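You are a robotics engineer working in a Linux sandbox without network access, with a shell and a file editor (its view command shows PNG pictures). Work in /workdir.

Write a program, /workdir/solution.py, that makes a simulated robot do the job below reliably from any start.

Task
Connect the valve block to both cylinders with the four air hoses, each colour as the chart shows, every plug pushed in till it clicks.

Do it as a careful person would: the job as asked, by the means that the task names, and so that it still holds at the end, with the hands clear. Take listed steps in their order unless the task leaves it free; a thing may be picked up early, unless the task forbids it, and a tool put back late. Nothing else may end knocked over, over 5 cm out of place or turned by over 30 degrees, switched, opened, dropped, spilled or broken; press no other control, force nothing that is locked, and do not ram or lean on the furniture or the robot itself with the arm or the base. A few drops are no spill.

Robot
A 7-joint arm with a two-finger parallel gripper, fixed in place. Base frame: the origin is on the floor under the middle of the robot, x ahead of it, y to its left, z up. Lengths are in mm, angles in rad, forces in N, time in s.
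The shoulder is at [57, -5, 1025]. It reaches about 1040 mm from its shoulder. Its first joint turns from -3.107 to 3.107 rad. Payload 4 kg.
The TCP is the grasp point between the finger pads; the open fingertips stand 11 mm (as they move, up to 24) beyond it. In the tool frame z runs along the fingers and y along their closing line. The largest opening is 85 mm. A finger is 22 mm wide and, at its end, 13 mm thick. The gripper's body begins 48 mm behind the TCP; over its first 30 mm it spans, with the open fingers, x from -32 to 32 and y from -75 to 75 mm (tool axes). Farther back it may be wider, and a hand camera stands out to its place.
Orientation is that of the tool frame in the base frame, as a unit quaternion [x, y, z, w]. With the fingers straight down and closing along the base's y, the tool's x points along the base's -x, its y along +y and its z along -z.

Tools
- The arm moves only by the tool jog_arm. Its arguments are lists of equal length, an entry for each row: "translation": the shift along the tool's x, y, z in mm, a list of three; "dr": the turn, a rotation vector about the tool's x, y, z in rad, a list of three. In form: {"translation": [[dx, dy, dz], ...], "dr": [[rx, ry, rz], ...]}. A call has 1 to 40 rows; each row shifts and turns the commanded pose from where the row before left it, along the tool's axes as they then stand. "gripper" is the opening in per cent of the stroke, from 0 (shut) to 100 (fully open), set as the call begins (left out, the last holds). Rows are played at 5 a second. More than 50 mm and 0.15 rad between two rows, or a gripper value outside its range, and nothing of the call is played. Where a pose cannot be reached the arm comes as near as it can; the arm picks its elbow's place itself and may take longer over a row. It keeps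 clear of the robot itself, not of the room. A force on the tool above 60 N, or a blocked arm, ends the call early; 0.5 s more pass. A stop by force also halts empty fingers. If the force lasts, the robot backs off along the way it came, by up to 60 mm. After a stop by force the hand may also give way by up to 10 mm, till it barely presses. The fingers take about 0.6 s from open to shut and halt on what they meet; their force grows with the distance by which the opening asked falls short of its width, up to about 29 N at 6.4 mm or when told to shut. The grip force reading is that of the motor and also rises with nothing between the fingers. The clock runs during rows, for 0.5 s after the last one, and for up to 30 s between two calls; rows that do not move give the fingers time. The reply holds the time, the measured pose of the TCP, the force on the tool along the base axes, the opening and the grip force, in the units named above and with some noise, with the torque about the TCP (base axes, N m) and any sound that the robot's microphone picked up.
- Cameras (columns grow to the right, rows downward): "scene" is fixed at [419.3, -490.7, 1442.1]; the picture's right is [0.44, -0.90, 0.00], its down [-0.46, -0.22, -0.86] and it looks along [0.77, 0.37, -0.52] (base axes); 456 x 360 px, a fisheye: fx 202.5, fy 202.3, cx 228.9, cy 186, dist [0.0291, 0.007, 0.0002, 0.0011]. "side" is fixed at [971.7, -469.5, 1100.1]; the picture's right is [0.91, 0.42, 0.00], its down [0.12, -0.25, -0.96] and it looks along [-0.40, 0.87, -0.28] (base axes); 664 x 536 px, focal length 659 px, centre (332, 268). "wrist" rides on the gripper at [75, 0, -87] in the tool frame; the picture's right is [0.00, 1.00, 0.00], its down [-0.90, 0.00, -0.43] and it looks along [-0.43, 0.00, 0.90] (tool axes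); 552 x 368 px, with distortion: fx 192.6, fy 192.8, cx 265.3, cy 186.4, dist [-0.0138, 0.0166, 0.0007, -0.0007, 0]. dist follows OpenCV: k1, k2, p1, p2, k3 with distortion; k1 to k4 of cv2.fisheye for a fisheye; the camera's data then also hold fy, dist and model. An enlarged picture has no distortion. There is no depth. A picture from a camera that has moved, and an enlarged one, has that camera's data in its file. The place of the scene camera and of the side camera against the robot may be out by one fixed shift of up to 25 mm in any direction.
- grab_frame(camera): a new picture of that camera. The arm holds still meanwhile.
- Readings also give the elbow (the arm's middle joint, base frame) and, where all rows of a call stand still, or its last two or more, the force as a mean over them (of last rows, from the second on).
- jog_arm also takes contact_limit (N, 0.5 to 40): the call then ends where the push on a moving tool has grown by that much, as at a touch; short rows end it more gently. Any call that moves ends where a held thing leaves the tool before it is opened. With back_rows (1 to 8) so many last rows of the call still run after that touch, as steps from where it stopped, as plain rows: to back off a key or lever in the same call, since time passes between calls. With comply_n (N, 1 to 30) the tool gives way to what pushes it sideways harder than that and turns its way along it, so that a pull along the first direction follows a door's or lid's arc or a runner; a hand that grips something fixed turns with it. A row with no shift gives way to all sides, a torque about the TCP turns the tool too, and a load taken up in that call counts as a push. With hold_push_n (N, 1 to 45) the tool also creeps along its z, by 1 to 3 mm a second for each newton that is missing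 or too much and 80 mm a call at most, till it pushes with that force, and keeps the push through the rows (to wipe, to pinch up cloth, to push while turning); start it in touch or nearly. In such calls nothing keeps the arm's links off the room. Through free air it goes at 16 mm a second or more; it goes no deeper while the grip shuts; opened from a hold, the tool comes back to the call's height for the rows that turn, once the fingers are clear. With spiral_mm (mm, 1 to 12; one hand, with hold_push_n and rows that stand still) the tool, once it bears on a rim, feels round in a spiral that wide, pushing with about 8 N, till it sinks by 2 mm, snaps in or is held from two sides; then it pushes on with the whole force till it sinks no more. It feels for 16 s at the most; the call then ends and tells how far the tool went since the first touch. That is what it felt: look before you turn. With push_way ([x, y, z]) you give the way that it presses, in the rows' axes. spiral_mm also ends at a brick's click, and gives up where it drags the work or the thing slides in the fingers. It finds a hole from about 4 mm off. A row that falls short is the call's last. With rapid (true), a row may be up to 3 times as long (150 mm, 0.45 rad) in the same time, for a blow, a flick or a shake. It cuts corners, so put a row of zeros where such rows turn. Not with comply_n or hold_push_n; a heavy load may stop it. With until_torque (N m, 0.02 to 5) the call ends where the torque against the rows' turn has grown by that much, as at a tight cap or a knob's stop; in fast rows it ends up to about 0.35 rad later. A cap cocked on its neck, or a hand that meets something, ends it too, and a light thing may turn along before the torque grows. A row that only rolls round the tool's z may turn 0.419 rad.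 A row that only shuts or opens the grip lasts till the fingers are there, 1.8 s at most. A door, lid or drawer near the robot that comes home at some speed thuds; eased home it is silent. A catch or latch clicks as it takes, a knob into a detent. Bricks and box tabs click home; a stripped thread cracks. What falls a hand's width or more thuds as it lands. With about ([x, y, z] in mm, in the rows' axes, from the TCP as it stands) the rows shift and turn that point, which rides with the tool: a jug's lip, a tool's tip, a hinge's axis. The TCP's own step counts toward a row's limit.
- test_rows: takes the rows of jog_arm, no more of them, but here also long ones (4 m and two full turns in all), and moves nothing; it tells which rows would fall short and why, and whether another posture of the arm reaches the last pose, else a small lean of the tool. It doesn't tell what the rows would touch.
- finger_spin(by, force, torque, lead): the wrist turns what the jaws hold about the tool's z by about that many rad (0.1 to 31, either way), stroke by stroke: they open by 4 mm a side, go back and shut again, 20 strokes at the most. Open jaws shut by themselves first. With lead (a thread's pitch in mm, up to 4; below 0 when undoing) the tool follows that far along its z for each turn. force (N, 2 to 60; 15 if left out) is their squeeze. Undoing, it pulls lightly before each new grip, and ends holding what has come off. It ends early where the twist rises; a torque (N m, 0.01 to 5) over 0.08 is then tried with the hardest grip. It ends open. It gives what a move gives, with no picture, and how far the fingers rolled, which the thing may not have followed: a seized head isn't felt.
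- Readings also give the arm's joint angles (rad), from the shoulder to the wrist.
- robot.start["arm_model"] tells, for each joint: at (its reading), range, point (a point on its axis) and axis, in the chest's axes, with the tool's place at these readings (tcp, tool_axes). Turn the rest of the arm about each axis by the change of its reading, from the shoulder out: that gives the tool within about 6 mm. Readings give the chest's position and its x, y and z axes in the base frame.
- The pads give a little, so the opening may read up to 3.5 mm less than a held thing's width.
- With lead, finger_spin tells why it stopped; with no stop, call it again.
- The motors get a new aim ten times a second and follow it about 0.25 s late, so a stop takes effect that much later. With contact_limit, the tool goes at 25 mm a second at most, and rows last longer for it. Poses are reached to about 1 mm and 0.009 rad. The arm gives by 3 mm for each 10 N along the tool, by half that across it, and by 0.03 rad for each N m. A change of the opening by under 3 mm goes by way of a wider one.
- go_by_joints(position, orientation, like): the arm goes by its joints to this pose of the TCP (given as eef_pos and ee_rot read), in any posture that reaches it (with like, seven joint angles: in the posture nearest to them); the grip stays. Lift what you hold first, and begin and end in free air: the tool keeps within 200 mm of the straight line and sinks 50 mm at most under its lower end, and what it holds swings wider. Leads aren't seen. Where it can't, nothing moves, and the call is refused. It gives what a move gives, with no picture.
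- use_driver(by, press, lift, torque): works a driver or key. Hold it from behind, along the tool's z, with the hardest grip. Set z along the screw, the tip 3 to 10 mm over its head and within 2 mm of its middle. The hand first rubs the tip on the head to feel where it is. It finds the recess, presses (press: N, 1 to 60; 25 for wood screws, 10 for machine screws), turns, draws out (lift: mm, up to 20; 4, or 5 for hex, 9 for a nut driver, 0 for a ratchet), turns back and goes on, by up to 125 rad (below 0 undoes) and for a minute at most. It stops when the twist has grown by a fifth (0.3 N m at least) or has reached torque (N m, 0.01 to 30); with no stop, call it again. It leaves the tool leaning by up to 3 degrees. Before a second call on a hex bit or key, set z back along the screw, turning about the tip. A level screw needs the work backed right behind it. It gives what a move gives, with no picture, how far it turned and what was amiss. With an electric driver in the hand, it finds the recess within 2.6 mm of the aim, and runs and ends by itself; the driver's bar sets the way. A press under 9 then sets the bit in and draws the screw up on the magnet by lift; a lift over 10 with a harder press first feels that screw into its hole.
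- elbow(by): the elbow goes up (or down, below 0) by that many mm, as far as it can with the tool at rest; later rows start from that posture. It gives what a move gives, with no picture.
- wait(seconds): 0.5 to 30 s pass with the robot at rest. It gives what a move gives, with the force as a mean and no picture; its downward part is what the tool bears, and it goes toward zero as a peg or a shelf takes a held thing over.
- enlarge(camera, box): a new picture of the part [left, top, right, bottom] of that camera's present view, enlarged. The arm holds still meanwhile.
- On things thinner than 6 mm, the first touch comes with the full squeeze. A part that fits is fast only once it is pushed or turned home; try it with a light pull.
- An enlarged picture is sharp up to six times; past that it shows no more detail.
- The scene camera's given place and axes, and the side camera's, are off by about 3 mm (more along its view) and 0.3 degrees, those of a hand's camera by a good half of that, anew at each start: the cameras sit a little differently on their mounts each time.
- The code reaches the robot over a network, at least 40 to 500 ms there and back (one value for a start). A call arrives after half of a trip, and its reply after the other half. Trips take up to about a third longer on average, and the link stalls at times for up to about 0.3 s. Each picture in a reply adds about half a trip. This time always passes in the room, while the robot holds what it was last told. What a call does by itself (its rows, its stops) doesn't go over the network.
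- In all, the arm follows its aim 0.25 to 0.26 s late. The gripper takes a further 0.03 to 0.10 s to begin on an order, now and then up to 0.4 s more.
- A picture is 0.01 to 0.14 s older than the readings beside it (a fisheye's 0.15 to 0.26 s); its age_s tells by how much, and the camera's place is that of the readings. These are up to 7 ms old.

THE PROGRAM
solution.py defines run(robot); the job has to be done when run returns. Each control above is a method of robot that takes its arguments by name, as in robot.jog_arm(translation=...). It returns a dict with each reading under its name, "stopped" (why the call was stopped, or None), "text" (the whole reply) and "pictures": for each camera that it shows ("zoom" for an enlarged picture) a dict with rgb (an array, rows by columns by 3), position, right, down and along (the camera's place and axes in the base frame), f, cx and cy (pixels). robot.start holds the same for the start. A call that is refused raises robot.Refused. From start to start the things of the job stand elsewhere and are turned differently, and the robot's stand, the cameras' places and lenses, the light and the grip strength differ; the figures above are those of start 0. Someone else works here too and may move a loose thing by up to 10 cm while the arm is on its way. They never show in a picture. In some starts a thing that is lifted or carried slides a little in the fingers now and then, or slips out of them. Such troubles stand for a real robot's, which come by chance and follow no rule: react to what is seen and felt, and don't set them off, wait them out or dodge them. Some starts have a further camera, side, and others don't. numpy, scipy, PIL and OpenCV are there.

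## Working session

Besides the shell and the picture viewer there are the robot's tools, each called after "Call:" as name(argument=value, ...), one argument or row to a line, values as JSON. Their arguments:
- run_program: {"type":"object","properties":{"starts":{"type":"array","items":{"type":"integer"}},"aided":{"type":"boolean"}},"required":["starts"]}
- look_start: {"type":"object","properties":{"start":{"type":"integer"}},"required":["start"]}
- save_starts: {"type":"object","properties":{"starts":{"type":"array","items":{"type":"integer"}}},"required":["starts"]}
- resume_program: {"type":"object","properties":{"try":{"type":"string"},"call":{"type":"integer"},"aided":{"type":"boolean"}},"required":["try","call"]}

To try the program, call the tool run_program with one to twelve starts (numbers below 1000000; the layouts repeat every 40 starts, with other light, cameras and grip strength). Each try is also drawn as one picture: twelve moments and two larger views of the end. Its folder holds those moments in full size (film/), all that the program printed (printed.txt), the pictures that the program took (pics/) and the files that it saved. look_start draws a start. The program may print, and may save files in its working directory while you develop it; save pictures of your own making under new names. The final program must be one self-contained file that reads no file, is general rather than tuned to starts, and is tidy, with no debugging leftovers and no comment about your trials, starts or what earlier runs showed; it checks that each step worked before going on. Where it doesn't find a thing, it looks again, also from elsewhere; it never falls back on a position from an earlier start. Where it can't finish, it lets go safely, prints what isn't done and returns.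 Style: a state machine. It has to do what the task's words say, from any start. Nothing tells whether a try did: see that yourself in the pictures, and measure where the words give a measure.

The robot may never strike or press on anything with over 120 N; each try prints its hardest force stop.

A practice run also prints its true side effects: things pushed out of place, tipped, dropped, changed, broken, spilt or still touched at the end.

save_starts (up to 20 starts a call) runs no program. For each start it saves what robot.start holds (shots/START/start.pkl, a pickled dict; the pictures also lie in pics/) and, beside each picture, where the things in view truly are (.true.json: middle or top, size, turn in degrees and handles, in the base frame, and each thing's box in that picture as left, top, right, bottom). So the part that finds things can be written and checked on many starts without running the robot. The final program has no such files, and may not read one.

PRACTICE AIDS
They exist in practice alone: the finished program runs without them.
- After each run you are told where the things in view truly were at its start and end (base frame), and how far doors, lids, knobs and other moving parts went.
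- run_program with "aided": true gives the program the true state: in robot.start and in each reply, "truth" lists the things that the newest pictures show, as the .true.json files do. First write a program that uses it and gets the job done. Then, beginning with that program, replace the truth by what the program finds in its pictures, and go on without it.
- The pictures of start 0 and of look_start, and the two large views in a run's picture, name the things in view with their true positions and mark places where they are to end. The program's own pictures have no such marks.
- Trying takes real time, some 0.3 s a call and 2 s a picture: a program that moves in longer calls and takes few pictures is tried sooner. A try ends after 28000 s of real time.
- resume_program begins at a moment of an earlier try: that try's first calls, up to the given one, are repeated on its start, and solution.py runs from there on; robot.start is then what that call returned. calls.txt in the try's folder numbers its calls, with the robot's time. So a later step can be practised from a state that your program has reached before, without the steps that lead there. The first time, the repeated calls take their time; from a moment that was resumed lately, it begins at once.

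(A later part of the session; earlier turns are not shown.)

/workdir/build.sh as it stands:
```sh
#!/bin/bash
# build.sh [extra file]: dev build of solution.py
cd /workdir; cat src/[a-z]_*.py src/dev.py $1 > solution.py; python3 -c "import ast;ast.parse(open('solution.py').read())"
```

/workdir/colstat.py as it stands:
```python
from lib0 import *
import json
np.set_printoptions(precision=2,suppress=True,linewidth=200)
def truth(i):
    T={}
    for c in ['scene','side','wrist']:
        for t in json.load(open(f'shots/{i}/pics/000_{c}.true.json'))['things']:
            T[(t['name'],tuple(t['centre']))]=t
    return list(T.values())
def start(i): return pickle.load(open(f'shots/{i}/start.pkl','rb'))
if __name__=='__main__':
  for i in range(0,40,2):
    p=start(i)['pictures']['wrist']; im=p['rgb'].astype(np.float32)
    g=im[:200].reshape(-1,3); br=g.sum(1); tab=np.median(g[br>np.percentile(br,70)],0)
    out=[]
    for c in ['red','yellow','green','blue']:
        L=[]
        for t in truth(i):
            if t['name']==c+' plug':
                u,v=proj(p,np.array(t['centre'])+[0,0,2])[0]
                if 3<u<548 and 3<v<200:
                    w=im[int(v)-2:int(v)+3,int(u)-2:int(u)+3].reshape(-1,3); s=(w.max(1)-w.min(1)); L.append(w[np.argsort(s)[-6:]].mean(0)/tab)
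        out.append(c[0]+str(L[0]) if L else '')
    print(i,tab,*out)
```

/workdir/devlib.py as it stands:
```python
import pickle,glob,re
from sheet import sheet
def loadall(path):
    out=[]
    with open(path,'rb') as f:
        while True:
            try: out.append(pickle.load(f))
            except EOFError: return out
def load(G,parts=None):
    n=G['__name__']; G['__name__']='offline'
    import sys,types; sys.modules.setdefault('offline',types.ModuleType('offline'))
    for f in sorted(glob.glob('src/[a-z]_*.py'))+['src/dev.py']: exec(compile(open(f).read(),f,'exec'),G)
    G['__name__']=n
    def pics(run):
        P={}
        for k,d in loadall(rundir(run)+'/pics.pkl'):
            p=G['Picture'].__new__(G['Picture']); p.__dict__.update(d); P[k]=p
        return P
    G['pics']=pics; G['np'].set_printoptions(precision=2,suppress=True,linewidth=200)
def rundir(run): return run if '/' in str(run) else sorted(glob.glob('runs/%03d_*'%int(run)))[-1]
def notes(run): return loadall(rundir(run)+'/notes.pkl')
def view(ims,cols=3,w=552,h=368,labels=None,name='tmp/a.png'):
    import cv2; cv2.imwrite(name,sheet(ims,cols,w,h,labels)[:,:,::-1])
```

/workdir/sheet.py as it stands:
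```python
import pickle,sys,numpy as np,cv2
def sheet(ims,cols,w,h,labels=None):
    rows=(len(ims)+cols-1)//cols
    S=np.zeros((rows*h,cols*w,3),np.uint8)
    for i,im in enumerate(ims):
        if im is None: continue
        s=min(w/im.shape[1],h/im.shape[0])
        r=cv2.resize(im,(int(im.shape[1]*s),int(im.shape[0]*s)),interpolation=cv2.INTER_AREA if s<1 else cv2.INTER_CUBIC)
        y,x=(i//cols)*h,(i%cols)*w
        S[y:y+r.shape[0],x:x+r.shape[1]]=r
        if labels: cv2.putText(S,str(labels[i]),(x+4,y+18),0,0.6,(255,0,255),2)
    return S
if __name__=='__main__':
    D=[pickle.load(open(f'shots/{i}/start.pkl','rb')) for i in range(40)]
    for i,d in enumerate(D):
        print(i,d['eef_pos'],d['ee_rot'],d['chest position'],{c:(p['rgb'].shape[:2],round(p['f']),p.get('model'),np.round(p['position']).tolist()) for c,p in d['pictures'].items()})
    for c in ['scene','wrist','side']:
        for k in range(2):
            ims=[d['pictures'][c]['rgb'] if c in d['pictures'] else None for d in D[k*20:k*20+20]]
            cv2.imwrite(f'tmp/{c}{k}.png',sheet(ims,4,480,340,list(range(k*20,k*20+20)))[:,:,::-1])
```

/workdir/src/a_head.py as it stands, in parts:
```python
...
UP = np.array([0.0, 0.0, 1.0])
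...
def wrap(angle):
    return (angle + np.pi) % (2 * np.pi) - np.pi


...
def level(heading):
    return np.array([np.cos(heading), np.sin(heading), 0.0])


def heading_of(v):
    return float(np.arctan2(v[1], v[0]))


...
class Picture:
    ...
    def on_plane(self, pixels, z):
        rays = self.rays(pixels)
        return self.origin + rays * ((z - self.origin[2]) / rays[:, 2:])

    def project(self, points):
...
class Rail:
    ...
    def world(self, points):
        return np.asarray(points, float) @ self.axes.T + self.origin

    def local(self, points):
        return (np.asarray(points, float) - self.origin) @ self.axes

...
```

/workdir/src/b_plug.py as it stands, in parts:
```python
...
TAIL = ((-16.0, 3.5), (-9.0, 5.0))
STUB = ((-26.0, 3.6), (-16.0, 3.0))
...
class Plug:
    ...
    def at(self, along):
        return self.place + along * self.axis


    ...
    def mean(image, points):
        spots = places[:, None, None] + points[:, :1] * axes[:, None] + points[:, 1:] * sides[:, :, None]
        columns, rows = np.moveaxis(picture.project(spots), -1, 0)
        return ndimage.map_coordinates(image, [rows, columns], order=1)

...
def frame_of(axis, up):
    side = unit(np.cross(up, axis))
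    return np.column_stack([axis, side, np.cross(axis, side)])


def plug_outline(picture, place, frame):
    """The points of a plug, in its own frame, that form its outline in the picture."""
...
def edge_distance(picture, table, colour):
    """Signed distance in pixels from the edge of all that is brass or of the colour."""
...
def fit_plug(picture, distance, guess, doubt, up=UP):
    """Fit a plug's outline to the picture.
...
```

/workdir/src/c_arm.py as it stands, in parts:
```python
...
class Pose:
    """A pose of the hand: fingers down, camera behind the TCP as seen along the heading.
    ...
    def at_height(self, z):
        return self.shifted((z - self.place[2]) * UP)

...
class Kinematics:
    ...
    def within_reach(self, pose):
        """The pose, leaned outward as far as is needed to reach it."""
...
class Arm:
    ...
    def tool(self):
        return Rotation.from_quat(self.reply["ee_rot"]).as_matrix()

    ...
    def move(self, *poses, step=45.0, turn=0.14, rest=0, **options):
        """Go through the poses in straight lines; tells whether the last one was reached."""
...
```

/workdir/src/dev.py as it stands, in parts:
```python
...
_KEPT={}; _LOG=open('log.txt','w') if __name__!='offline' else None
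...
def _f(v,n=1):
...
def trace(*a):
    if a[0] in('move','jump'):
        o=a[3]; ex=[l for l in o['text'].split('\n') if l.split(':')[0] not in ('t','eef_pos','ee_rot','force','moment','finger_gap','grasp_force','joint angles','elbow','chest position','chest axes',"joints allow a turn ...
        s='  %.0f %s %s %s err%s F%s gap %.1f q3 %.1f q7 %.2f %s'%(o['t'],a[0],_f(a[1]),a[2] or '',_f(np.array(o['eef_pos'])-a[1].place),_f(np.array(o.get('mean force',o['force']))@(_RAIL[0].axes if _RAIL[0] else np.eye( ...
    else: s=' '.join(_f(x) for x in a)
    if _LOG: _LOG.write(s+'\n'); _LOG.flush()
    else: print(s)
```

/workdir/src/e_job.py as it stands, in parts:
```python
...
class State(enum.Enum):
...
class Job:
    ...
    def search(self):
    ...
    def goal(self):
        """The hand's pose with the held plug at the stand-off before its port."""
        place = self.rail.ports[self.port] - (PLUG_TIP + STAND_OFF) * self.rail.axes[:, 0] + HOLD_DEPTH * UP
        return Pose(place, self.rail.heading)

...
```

View /workdir/tmp/a.png

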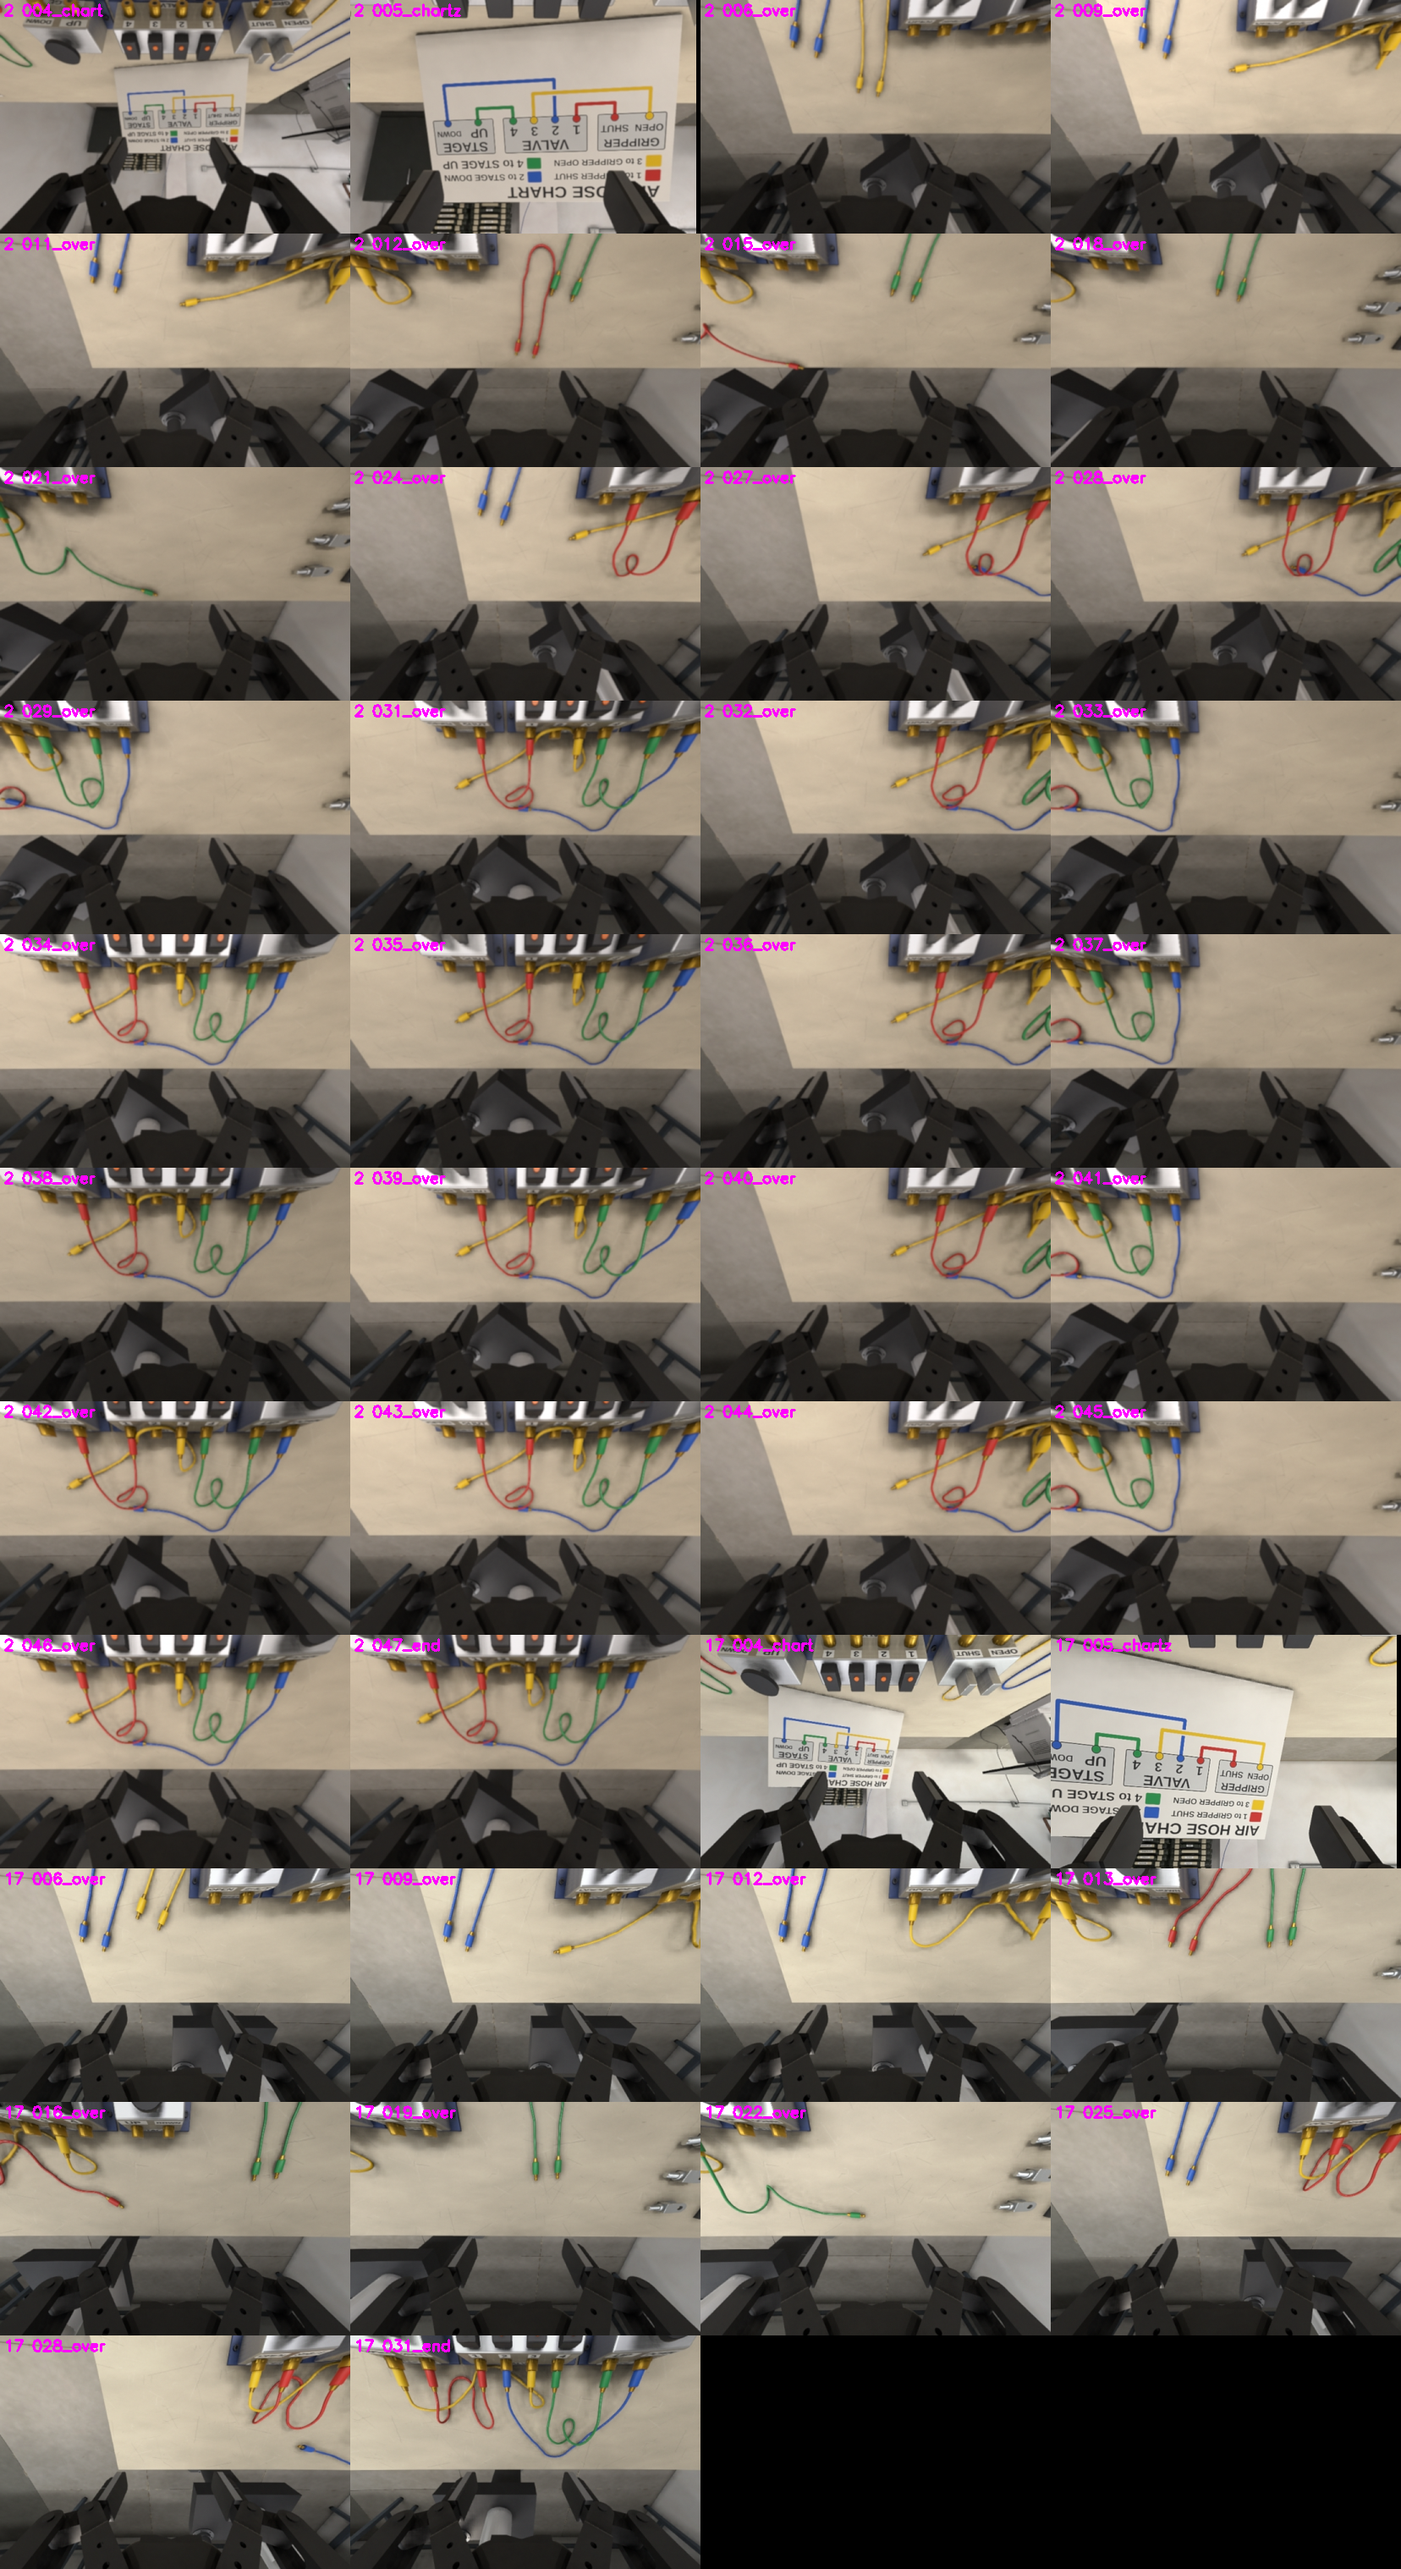

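```bash
cd /workdir; cat > exp.py <<'E'
def tell(job,tag):
    arm=job.arm; out=[]; T={}
    for cam in ('wrist','scene'):
        r=arm.robot.grab_frame(camera=cam)
        for t in r.get('truth') or []: T[(t['name'],tuple(t['centre']))]=t
        if cam=='scene': _pk.dump(('%03d_%s'%(len(_KEPT),tag),dict(rgb=r['pictures'][cam]['rgb'])),open('pics.pkl','ab')); _KEPT[len(_KEPT)]=1
    tcp=job.rail.local(arm.tcp)
    for t in T.values():
        if t['name']==job.colour+' plug' and np.linalg.norm(job.rail.local(t['centre'])-tcp)>35:
            p=job.rail.local(t['centre']); out.append('B%s rel%s tilt %s yaw %s'%(_f(p,0),_f(p-tcp,0),t.get('tilt'),t.get('yaw')))
    trace('T',tag,arm.pose,*out)
def carry(self):
    arm=self.arm; start=arm.pose; goal=self.goal()
    goal.heading = start.heading + self.swing + wrap(goal.heading - start.heading - self.swing)
    for h in (120,200,250,300,350,400,450):
        arm.move(self.kinematics.within_reach(start.at_height(self.rail.table+h)),step=20,rest=4); tell(self,'h%d'%h)
    p=Pose(self.rail.world([-90,self.side*300,450]),goal.heading)
    arm.move(self.kinematics.within_reach(p),step=15,turn=0.1); tell(self,'turned'); tell(self,'turned2'); arm.robot.wait(seconds=2); tell(self,'turned3')
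    for h,w in ((400,300),(350,290),(300,240),(250,170),(200,110),(150,60),(100,30),(58,23)):
        arm.move(Pose(self.rail.world([-90 if h>100 else -58,self.side*w,h]),goal.heading),step=15,rest=2); tell(self,'d%d'%h)
    return State.DONE
Job.carry=carry
Job.read_chart=lambda self:(self.wiring.update({"yellow": (0, 4), "red": (1, 2), "green": (5, 6), "blue": (3, 7)}),State.CHOOSE)[1]
E
./build.sh exp.py; python3 -c "
from colstat import *
for i in range(40):
    p=start(i)['pictures']; print(i,[c for c in p if c!='wrist'],end='; ')
"
```

```text
0 ['scene', 'side']; 1 ['scene', 'side']; 2 ['scene', 'side']; 3 ['scene', 'side']; 4 ['scene', 'side']; 5 ['scene', 'side']; 6 ['scene', 'side']; 7 ['scene', 'side']; 8 ['scene', 'side']; 9 ['scene', 'side']; 10 ['scene', 'side']; 11 ['scene', 'side']; 12 ['scene', 'side']; 13 ['scene', 'side']; 14 ['scene', 'side']; 15 ['scene', 'side']; 16 ['scene', 'side']; 17 ['scene', 'side']; 18 ['scene', 'side']; 19 ['scene', 'side']; 20 ['scene', 'side']; 21 ['scene', 'side']; 22 ['scene', 'side']; 23 ['scene', 'side']; 24 ['scene', 'side']; 25 ['scene', 'side']; 26 ['scene', 'side']; 27 ['scene', 'side']; 28 ['scene', 'side']; 29 ['scene', 'side']; 30 ['scene', 'side']; 31 ['scene', 'side']; 32 ['scene', 'side']; 33 ['scene', 'side']; 34 ['scene', 'side']; 35 ['scene', 'side']; 36 ['scene', 'side']; 37 ['scene', 'side']; 38 ['scene', 'side']; 39 ['scene', 'side']; 
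```

Call:
run_program(
  starts=[17,2],
  aided=true,
)

```text
start 17: the program ran to its end; ended at 120 s after 76 calls; force stops 0; side effects: yellow lead a is still touched; picture: runs/012_start17/film.png
truly, at the start (base frame, mm): red air hose middle [531.0, -363.0, 743.0]; red plug middle [443.0, -263.0, 747.0], turned -113.0 degrees; red plug middle [423.0, -309.0, 747.0], turned -113.0 degrees; blue air hose middle [558.0, 345.0, 743.0]; blue plug middle [453.0, 422.0, 747.0], turned -115.0 degrees; blue plug middle [432.0, 377.0, 747.0], turned -115.0 degrees; yellow air hose middle [604.0, 211.0, 743.0]; yellow plug middle [500.0, 289.0, 747.0], turned -116.0 degrees; yellow plug middle [478.0, 244.0, 747.0], turned -116.0 degrees; green air hose middle [574.0, -500.0, 743.0]; green plug middle [444.0, -487.0, 747.0], turned -85.0 degrees; green plug middle [449.0, -537.0, 747.0], turned -85.0 degrees; hose chart middle [783.0, -170.0, 873.0], turned -107.0 degrees
truly, at the end (base frame, mm): red air hose middle [531.0, -363.0, 743.0]; red plug middle [443.0, -263.0, 747.0], turned -113.0 degrees; red plug middle [423.0, -309.0, 747.0], turned -113.0 degrees; blue air hose middle [558.0, 345.0, 743.0]; blue plug middle [453.0, 422.0, 747.0], turned -115.0 degrees; blue plug middle [432.0, 377.0, 748.0], turned -115.0 degrees; yellow air hose middle [302.0, 33.0, 750.0]; yellow plug middle [448.0, -48.0, 782.0], turned 90.0 degrees; yellow plug middle [332.0, 215.0, 748.0], turned 164.0 degrees; green air hose middle [574.0, -500.0, 743.0]; green plug middle [444.0, -487.0, 747.0], turned -85.0 degrees; green plug middle [449.0, -537.0, 747.0], turned -85.0 degrees; hose chart middle [783.0, -170.0, 873.0], turned -107.0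 degrees

start 2: the program ran to its end; ended at 90 s after 77 calls; force stops 0; side effects: yellow lead a is still touched; picture: runs/012_start2/film.png
truly, at the start (base frame, mm): red air hose middle [681.0, 31.0, 743.0]; red plug middle [565.0, -26.0, 747.0], turned -56.0 degrees; red plug middle [593.0, -68.0, 747.0], turned -56.0 degrees; blue air hose middle [283.0, 656.0, 743.0]; blue plug middle [156.0, 630.0, 747.0], turned -68.0 degrees; blue plug middle [175.0, 584.0, 747.0], turned -68.0 degrees; yellow air hose middle [291.0, 530.0, 743.0]; yellow plug middle [180.0, 467.0, 747.0], turned -55.0 degrees; yellow plug middle [209.0, 426.0, 747.0], turned -55.0 degrees; green air hose middle [852.0, 66.0, 743.0]; green plug middle [729.0, 22.0, 747.0], turned -60.0 degrees; green plug middle [755.0, -21.0, 747.0], turned -60.0 degrees
truly, at the end (base frame, mm): red air hose middle [681.0, 31.0, 743.0]; red plug middle [565.0, -26.0, 747.0], turned -56.0 degrees; red plug middle [593.0, -68.0, 747.0], turned -56.0 degrees; blue air hose middle [283.0, 656.0, 743.0]; blue plug middle [156.0, 630.0, 747.0], turned -68.0 degrees; blue plug middle [175.0, 584.0, 747.0], turned -68.0 degrees; yellow air hose middle [261.0, 230.0, 750.0]; yellow plug middle [419.0, 281.0, 782.0], turned 135.0 degrees; yellow plug middle [149.0, 376.0, 748.0], turned -155.0 degrees; green air hose middle [852.0, 66.0, 743.0]; green plug middle [729.0, 22.0, 747.0], turned -60.0 degrees; green plug middle [755.0, -21.0, 747.0], turned -60.0 degrees; hose chart middle [636.0, 521.0, 873.0], turned -39.0 degrees
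```

```bash
cd /workdir; grep -h '^T' runs/012_start17/log.txt runs/012_start2/log.txt; python3 - <<'E'
from devlib import *; load(globals())
P=pics('runs/012_start17')
ims=[(p.rgb[:260,180:440],k) for k,p in P.items() if re.search('_(h|d|turned)',k)]
view([i for i,_ in ims],6,260,260,[k for _,k in ims]); print(ims[0][0].shape)
E
```

```text
T h120 P([6.9 358.8 120.0] -206 l0.00) B[-25 312 7] rel[-33 -46 -113] tilt 90 yaw -113.0
T h200 P([6.9 358.8 200.0] -206 l0.00) B[-30 307 7] rel[-37 -52 -193] tilt 90 yaw -102.0
T h250 P([6.9 358.8 250.0] -206 l0.00) B[-33 307 9] rel[-40 -51 -240] tilt 70 yaw -65.0
T h300 P([6.9 358.8 300.0] -206 l0.00) B[190 232 9] rel[185 -128 -291] tilt 70 yaw 71.0
T h350 P([6.9 358.8 350.0] -206 l0.00) B[16 292 17] rel[9 -66 -333] tilt 44 yaw 3.0
T h400 P([6.9 358.8 400.0] -206 l0.00) B[16 292 20] rel[9 -66 -379] tilt 30 yaw 21.0
T h450 P([6.9 358.8 450.0] -206 l0.00) B[105 325 30] rel[97 -33 -419] tilt 1 yaw 59.0 B[91 307 29] rel[83 -51 -420] tilt 2 yaw 55.0
T turned P([-90.0 300.0 450.0] -360 l0.00) B[-167 302 26] rel[-78 2 -424] tilt 3 yaw -101.0 B[-179 316 28] rel[-90 16 -422] tilt 3 yaw -101.0
T turned2 P([-90.0 300.0 450.0] -360 l0.00) B[-170 308 27] rel[-81 8 -423] tilt 3 yaw -102.0
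T turned3 P([-90.0 300.0 450.0] -360 l0.00) B[-170 308 27] rel[-81 8 -423] tilt 3 yaw -102.0
T d400 P([-90.0 300.0 400.0] -360 l0.00) B[-174 307 22] rel[-84 7 -378] tilt 18 yaw -111.0
T d350 P([-90.0 290.0 350.0] -360 l0.00) B[-178 305 20] rel[-88 15 -330] tilt 33 yaw -137.0
T d300 P([-90.0 240.0 300.0] -360 l0.00) B[-180 296 14] rel[-90 56 -285] tilt 57 yaw -160.0
T d250 P([-90.0 170.0 250.0] -360 l0.00) B[-176 294 9] rel[-87 123 -241] tilt 74 yaw -175.0
T d200 P([-90.0 110.0 200.0] -360 l0.00) B[-176 292 7] rel[-86 182 -192] tilt 90 yaw 161.0
T d150 P([-90.0 60.0 150.0] -360 l0.00) B[-173 291 7] rel[-83 231 -143] tilt 90 yaw 162.0
T d100 P([-58.0 30.0 100.0] -360 l0.00) B[-169 290 7] rel[-112 259 -93] tilt 90 yaw 162.0
T d58 P([-58.0 23.0 58.0] -360 l0.00) B[-167 288 7] rel[-109 264 -51] tilt 90 yaw 164.0
T h120 P([-86.0 322.9 120.0] -191 l0.00) B[-102 268 8] rel[-16 -53 -113] tilt 90 yaw -50.0
T h200 P([-86.0 322.9 200.0] -191 l0.00) B[-103 265 8] rel[-17 -58 -193] tilt 90 yaw -44.0
T h250 P([-86.0 322.9 250.0] -191 l0.00) B[-106 265 10] rel[-19 -58 -241] tilt 76 yaw -4.0
T h300 P([-86.0 322.9 300.0] -191 l0.00) B[-107 263 11] rel[-21 -60 -290] tilt 70 yaw 17.0
T h350 P([-86.0 322.9 350.0] -191 l0.00) B[126 291 15] rel[212 -31 -336] tilt 54 yaw 158.0 B[126 291 16] rel[212 -31 -335] tilt 54 yaw 158.0
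T h400 P([-86.0 322.9 400.0] -191 l0.00) B[47 278 22] rel[133 -44 -379] tilt 25 yaw 129.0
T h450 P([-86.0 322.9 450.0] -191 l0.00) B[17 288 34] rel[103 -34 -417] tilt 9 yaw 122.0 B[-7 300 31] rel[79 -23 -420] tilt 8 yaw 123.0
T turned P([-91.0 299.4 449.8] -357 l0.01) B[-158 304 29] rel[-67 5 -421] tilt 10 yaw -45.0 B[-161 299 29] rel[-70 -0 -421] tilt 9 yaw -44.0
T turned2 P([-91.0 299.4 449.8] -357 l0.01) B[-172 294 29] rel[-81 -5 -421] tilt 7 yaw -43.0 B[-185 292 30] rel[-94 -8 -420] tilt 7 yaw -42.0
T turned3 P([-91.0 299.4 449.8] -357 l0.01) B[-188 295 31] rel[-97 -4 -419] tilt 7 yaw -41.0 B[-186 297 31] rel[-95 -2 -419] tilt 8 yaw -42.0
T d400 P([-90.0 300.0 400.0] -360 l0.00) B[-181 299 22] rel[-91 1 -377] tilt 23 yaw -57.0
T d350 P([-90.0 290.0 350.0] -360 l0.00) B[-185 299 19] rel[-94 9 -331] tilt 39 yaw -82.0
T d300 P([-90.0 240.0 300.0] -360 l0.00) B[-186 292 13] rel[-97 52 -287] tilt 63 yaw -111.0
T d250 P([-90.0 170.0 250.0] -360 l0.00) B[-185 287 9] rel[-95 118 -242] tilt 80 yaw -136.0
T d200 P([-90.0 110.0 200.0] -360 l0.00) B[-184 287 8] rel[-95 177 -192] tilt 90 yaw -156.0
T d150 P([-90.0 60.0 150.0] -360 l0.00) B[-183 285 8] rel[-92 226 -142] tilt 90 yaw -156.0
T d100 P([-58.0 30.0 100.0] -360 l0.00) B[-179 285 8] rel[-121 255 -92] tilt 90 yaw -156.0
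T d58 P([-58.0 23.0 58.0] -360 l0.00) B[-177 281 8] rel[-119 259 -51] tilt 90 yaw -155.0
(260, 260, 3)
```

View /workdir/tmp/a.png

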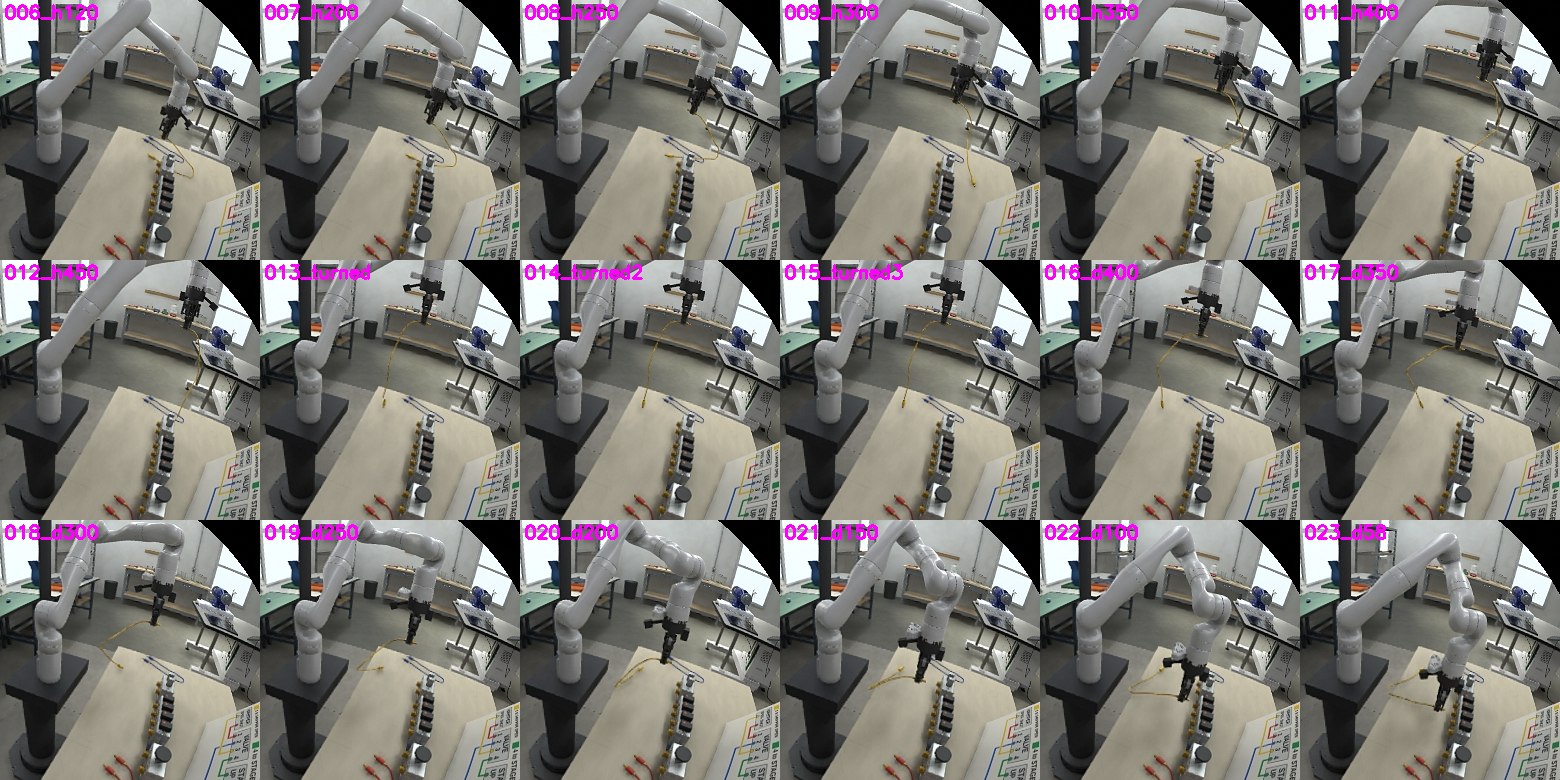

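```bash
cd /workdir; cat > t5.py <<'E'
import sys
from devlib import *; load(globals())
ims=[];L=[]
for r in sys.argv[2:]:
    r='runs/'+r; P=list(pics(r).items())
    for n,o in notes(r):
        if n in('plug','held') and re.search(sys.argv[1],P[o[0]][0]):
            k,p=P[o[0]]; g=Plug(**o[1]); im=p.rgb.copy(); f=frame_of(g.axis,UP)
            px=p.project(g.place+plug_outline(p,g.place,f)@f.T)
            c=p.project(g.at(8)).astype(int); x0=np.clip(c[0]-120,0,552-240); y0=np.clip(c[1]-150,0,68) if n=='plug' else 0
            im=cv2.resize(im,None,fx=2,fy=2,interpolation=cv2.INTER_CUBIC)
            for q in px: cv2.circle(im,tuple((2*q+.5).round().astype(int).tolist()),1,(255,255,255),-1)
            ims.append(im[2*y0:2*y0+(600 if n=='plug' else 736),2*x0:2*x0+480]); L.append(r.split('start')[1]+' '+k)
view(ims,min(4,len(ims)),400,560,L)
E
python3 t5.py '00[78]|01[45]|02[0169]|030' 011_start17
```

```text
(no output)
```

View /workdir/tmp/a.png

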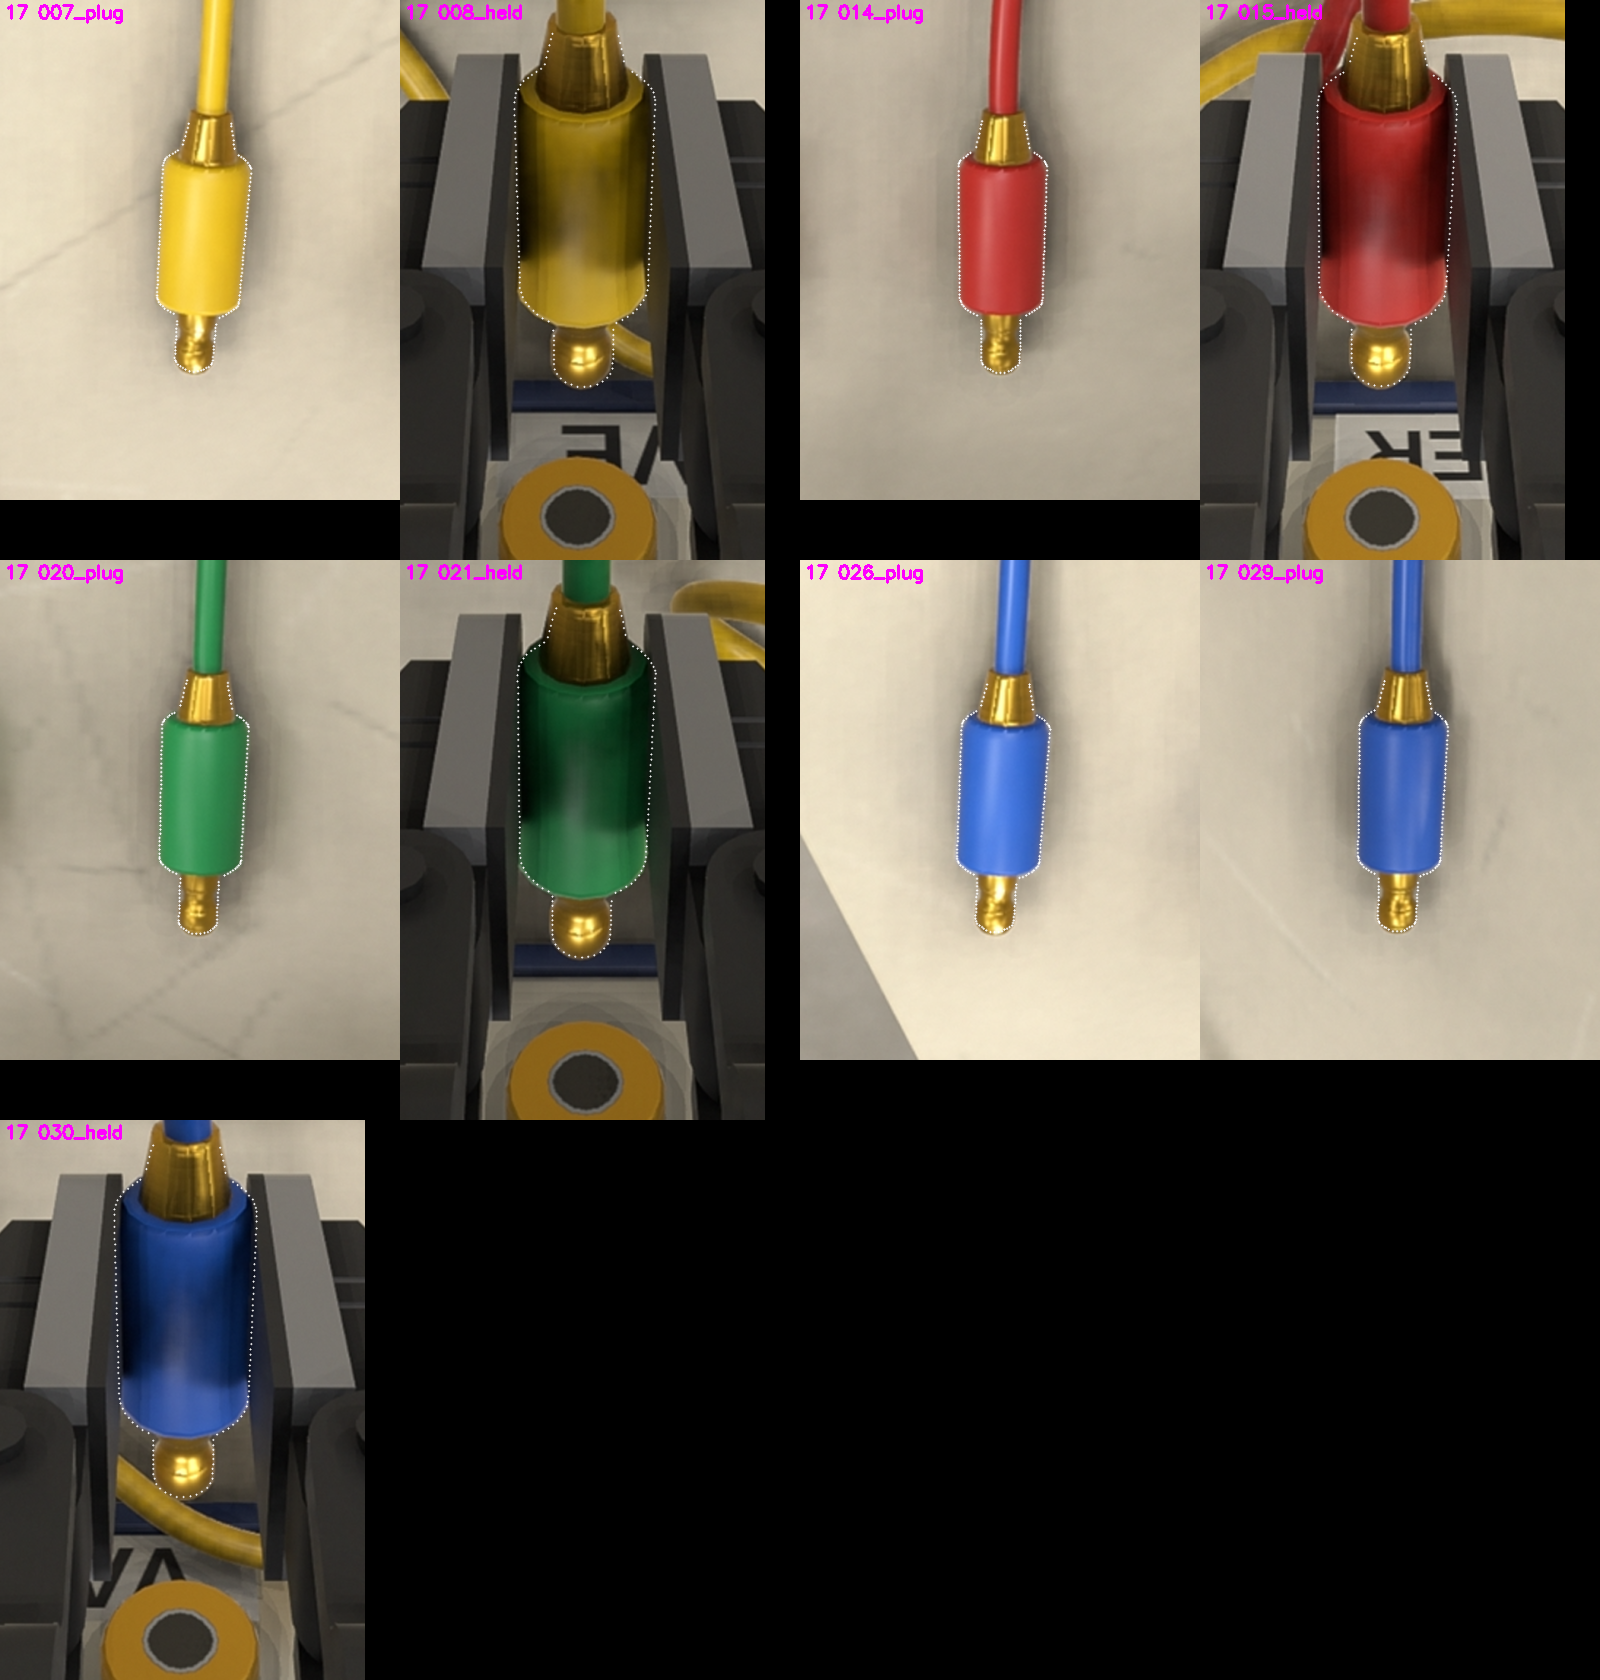

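```bash
cd /workdir; cat > t6.py <<'E'
import sys
from devlib import *; load(globals())
D=[]
for r in ('011_start17','011_start2'):
    r='runs/'+r; P=list(pics(r).items()); N=notes(r); o,h,c,table=dict(N)['rail']
    for n,q in N:
        if n in('plug','held'):
            k,p=P[q[0]]; g=Plug(**q[1]); 
            T=[t for t in p.truth or [] if t['name']==g.colour+' plug']
            t=min(T,key=lambda t:np.linalg.norm(t['centre']-g.at(8))) if T else None
            D.append((n,k,p,g,edge_distance(p,table,g.colour),t,o[2]))
def setp(v):
    global NIPPLE,SLEEVE,TAIL,STUB
    L,R,ch,nl,nr,nc,tl,t0,t1=v
    NIPPLE=((18,nr),(18+nl-nc,nr),(18+nl,nr-nc)); b=18-L
    SLEEVE=((b,R-ch),(b+ch,R),(18-ch,R),(18,R-ch)); TAIL=((b-tl,t0),(b,t1)); STUB=((b-tl-10,3.6),(b-tl+1,3.0))
tab=[d for d in D if d[0]=='plug' and d[3].misfit<0.3]
def cost(v):
    setp(v); s=[]
    for n,k,p,g,dist,t,z in tab[::2]:
        place=p.on_plane(p.project(g.place),747.4)[0]
        s.append(fit_plug(p,dist,Plug(g.colour,place,level(heading_of(g.axis))),[4,4,0.01,0.2,0.0005]).misfit)
    return np.mean(s)
v=np.array([26,7.5,0.8,14,3.5,1.2,8,3.5,4.8]); best=cost(v); print(best)
for st in (0.4,0.2,0.1):
    for i in range(9):
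        for sg in (1,-1):
            while True:
                w=v.copy(); w[i]+=sg*st*(0.5 if i in(1,4) else 1); c=cost(w)
                if c<best-1e-4: v,best=w,c
                else: break
    print(v,best,flush=True)
setp(v)
for n,k,p,g,dist,t,z in D:
    f=fit_plug(p,dist,g if n=='plug' else Plug(g.colour,p.tcp+p.tool@[0,0,17],-p.tool[:,0]),[4,4,2,0.2,0.1] if n=='plug' else [4,1.5,2,0.03,0.1])
    print(k,g.colour,'%.2f'%f.misfit,'pitch %.1f'%np.degrees(np.arcsin(f.axis[2])),'z %.1f'%f.place[2],(f.place-p.tcp)@p.tool if n=='held' else '',t and ((f.at(8)-t['centre'])@frame_of(g.axis,UP),t['tilt']))
E
time python3 t6.py
```

```text
0.18958578909736024
[25.6  7.5  0.4 13.6  3.1  1.2  7.6  3.5  4.8] 0.12959510338148145
[25.6  7.5  0.6 13.8  3.1  1.2  7.6  3.5  4.8] 0.12882559577313255
[25.8   7.55  0.6  13.7   3.1   1.2   7.5   3.5   4.8 ] 0.12304648036532098
007_plug yellow 0.11 pitch -0.7 z 747.7  (array([-0.01,  1.32,  0.64]), 90)
008_held yellow 0.45 pitch 0.8 z 780.8 [-0.88  0.4  17.51] (array([ 2.39,  0.56, -0.01]), 90)
010_plug yellow 0.11 pitch 0.5 z 747.7  (array([ 0.14,  1.22, -0.26]), 91)
011_held yellow 0.37 pitch 3.2 z 780.1 [-0.81  0.62 17.79] (array([ 2.44,  0.22, -1.44]), 91)
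014_plug red 0.11 pitch -0.7 z 748.3  (array([-0.45,  0.73,  1.16]), 90)
015_held red 0.47 pitch 0.8 z 779.5 [-2.35  0.66 18.56] (array([ 2.68,  0.29, -1.22]), 90)
017_plug red 0.11 pitch -0.8 z 748.3  (array([1.34, 1.26, 0.31]), 90)
018_held red 0.37 pitch 4.5 z 779.2 [-0.66  0.91 19.03] (array([ 2.13,  0.7 , -0.24]), 93)
020_plug green 0.12 pitch 2.0 z 744.2  (array([ 1.94,  1.61, -2.42]), 90)
021_held green 0.27 pitch 1.5 z 778.9 [-3.78  0.58 18.97] (array([ 3.94,  0.78, -1.76]), 90)
023_plug green 0.13 pitch 1.8 z 744.9  (array([ 2.67,  1.14, -2.73]), 90)
024_held green 0.31 pitch 1.8 z 778.8 [-1.5   0.56 18.6 ] (array([ 3.68,  0.51, -1.84]), 90)
026_plug blue 0.11 pitch -0.7 z 747.0  (array([ 0.18,  0.96, -0.05]), 90)
027_held blue 0.42 pitch -0.6 z 781.2 [-0.61  0.39 16.51] (array([1.32, 0.56, 1.21]), 90)
029_plug blue 0.11 pitch 0.0 z 747.0  (array([ 0.78,  0.1 , -0.95]), 90)
030_held blue 0.40 pitch 0.3 z 780.8 [ 0.45  0.41 17.13] (array([1.82, 0.34, 0.94]), 90)
007_plug yellow 0.11 pitch -1.6 z 749.6  (array([ 0.65, -0.3 ,  2.43]), 90)
008_held yellow 0.35 pitch 0.8 z 781.3 [ 4.43  0.05 16.55] (array([0.24, 0.35, 0.47]), 90)
010_plug yellow 0.11 pitch -1.6 z 749.1  (array([0.65, 0.99, 0.94]), 90)
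013_plug red 0.11 pitch -1.3 z 749.4  (array([ 0.7 , -0.04,  2.37]), 90)
014_held red 0.31 pitch 0.9 z 780.4 [ 1.73  0.31 17.83] (array([ 1.22,  0.12, -0.46]), 90)
016_plug red 0.11 pitch -1.9 z 749.6  (array([ 0.79, -0.91,  1.49]), 89)
017_held red 0.35 pitch 0.7 z 780.5 [ 0.33  0.06 17.7 ] (array([ 1.39,  0.38, -0.33]), 89)
019_plug green 0.11 pitch 1.6 z 745.1  (array([ 3.04, -0.24, -1.41]), 90)
020_held green 0.27 pitch 1.4 z 778.0 [-1.26  0.1  20.28] (array([ 1.53,  0.31, -1.74]), 90)
022_plug green 0.12 pitch 0.8 z 745.6  (array([ 1.93, -1.14, -2.13]), 90)
023_held green 0.26 pitch 0.9 z 778.9 [-0.6   0.02 19.55] (array([ 2.59,  0.23, -1.9 ]), 89)
025_plug blue 0.11 pitch -1.2 z 748.4  (array([ 1.68, -0.35,  1.48]), 90)
026_held blue 0.36 pitch 0.3 z 781.2 [ 2.64  0.05 16.9 ] (array([0.86, 0.  , 1.12]), 90)
030_plug blue 0.41 pitch -1.5 z 747.7  (array([ 0.94,  0.61, -0.4 ]), 90)
real	0m31.492s
user	0m31.422s
sys	0m0.304s
```

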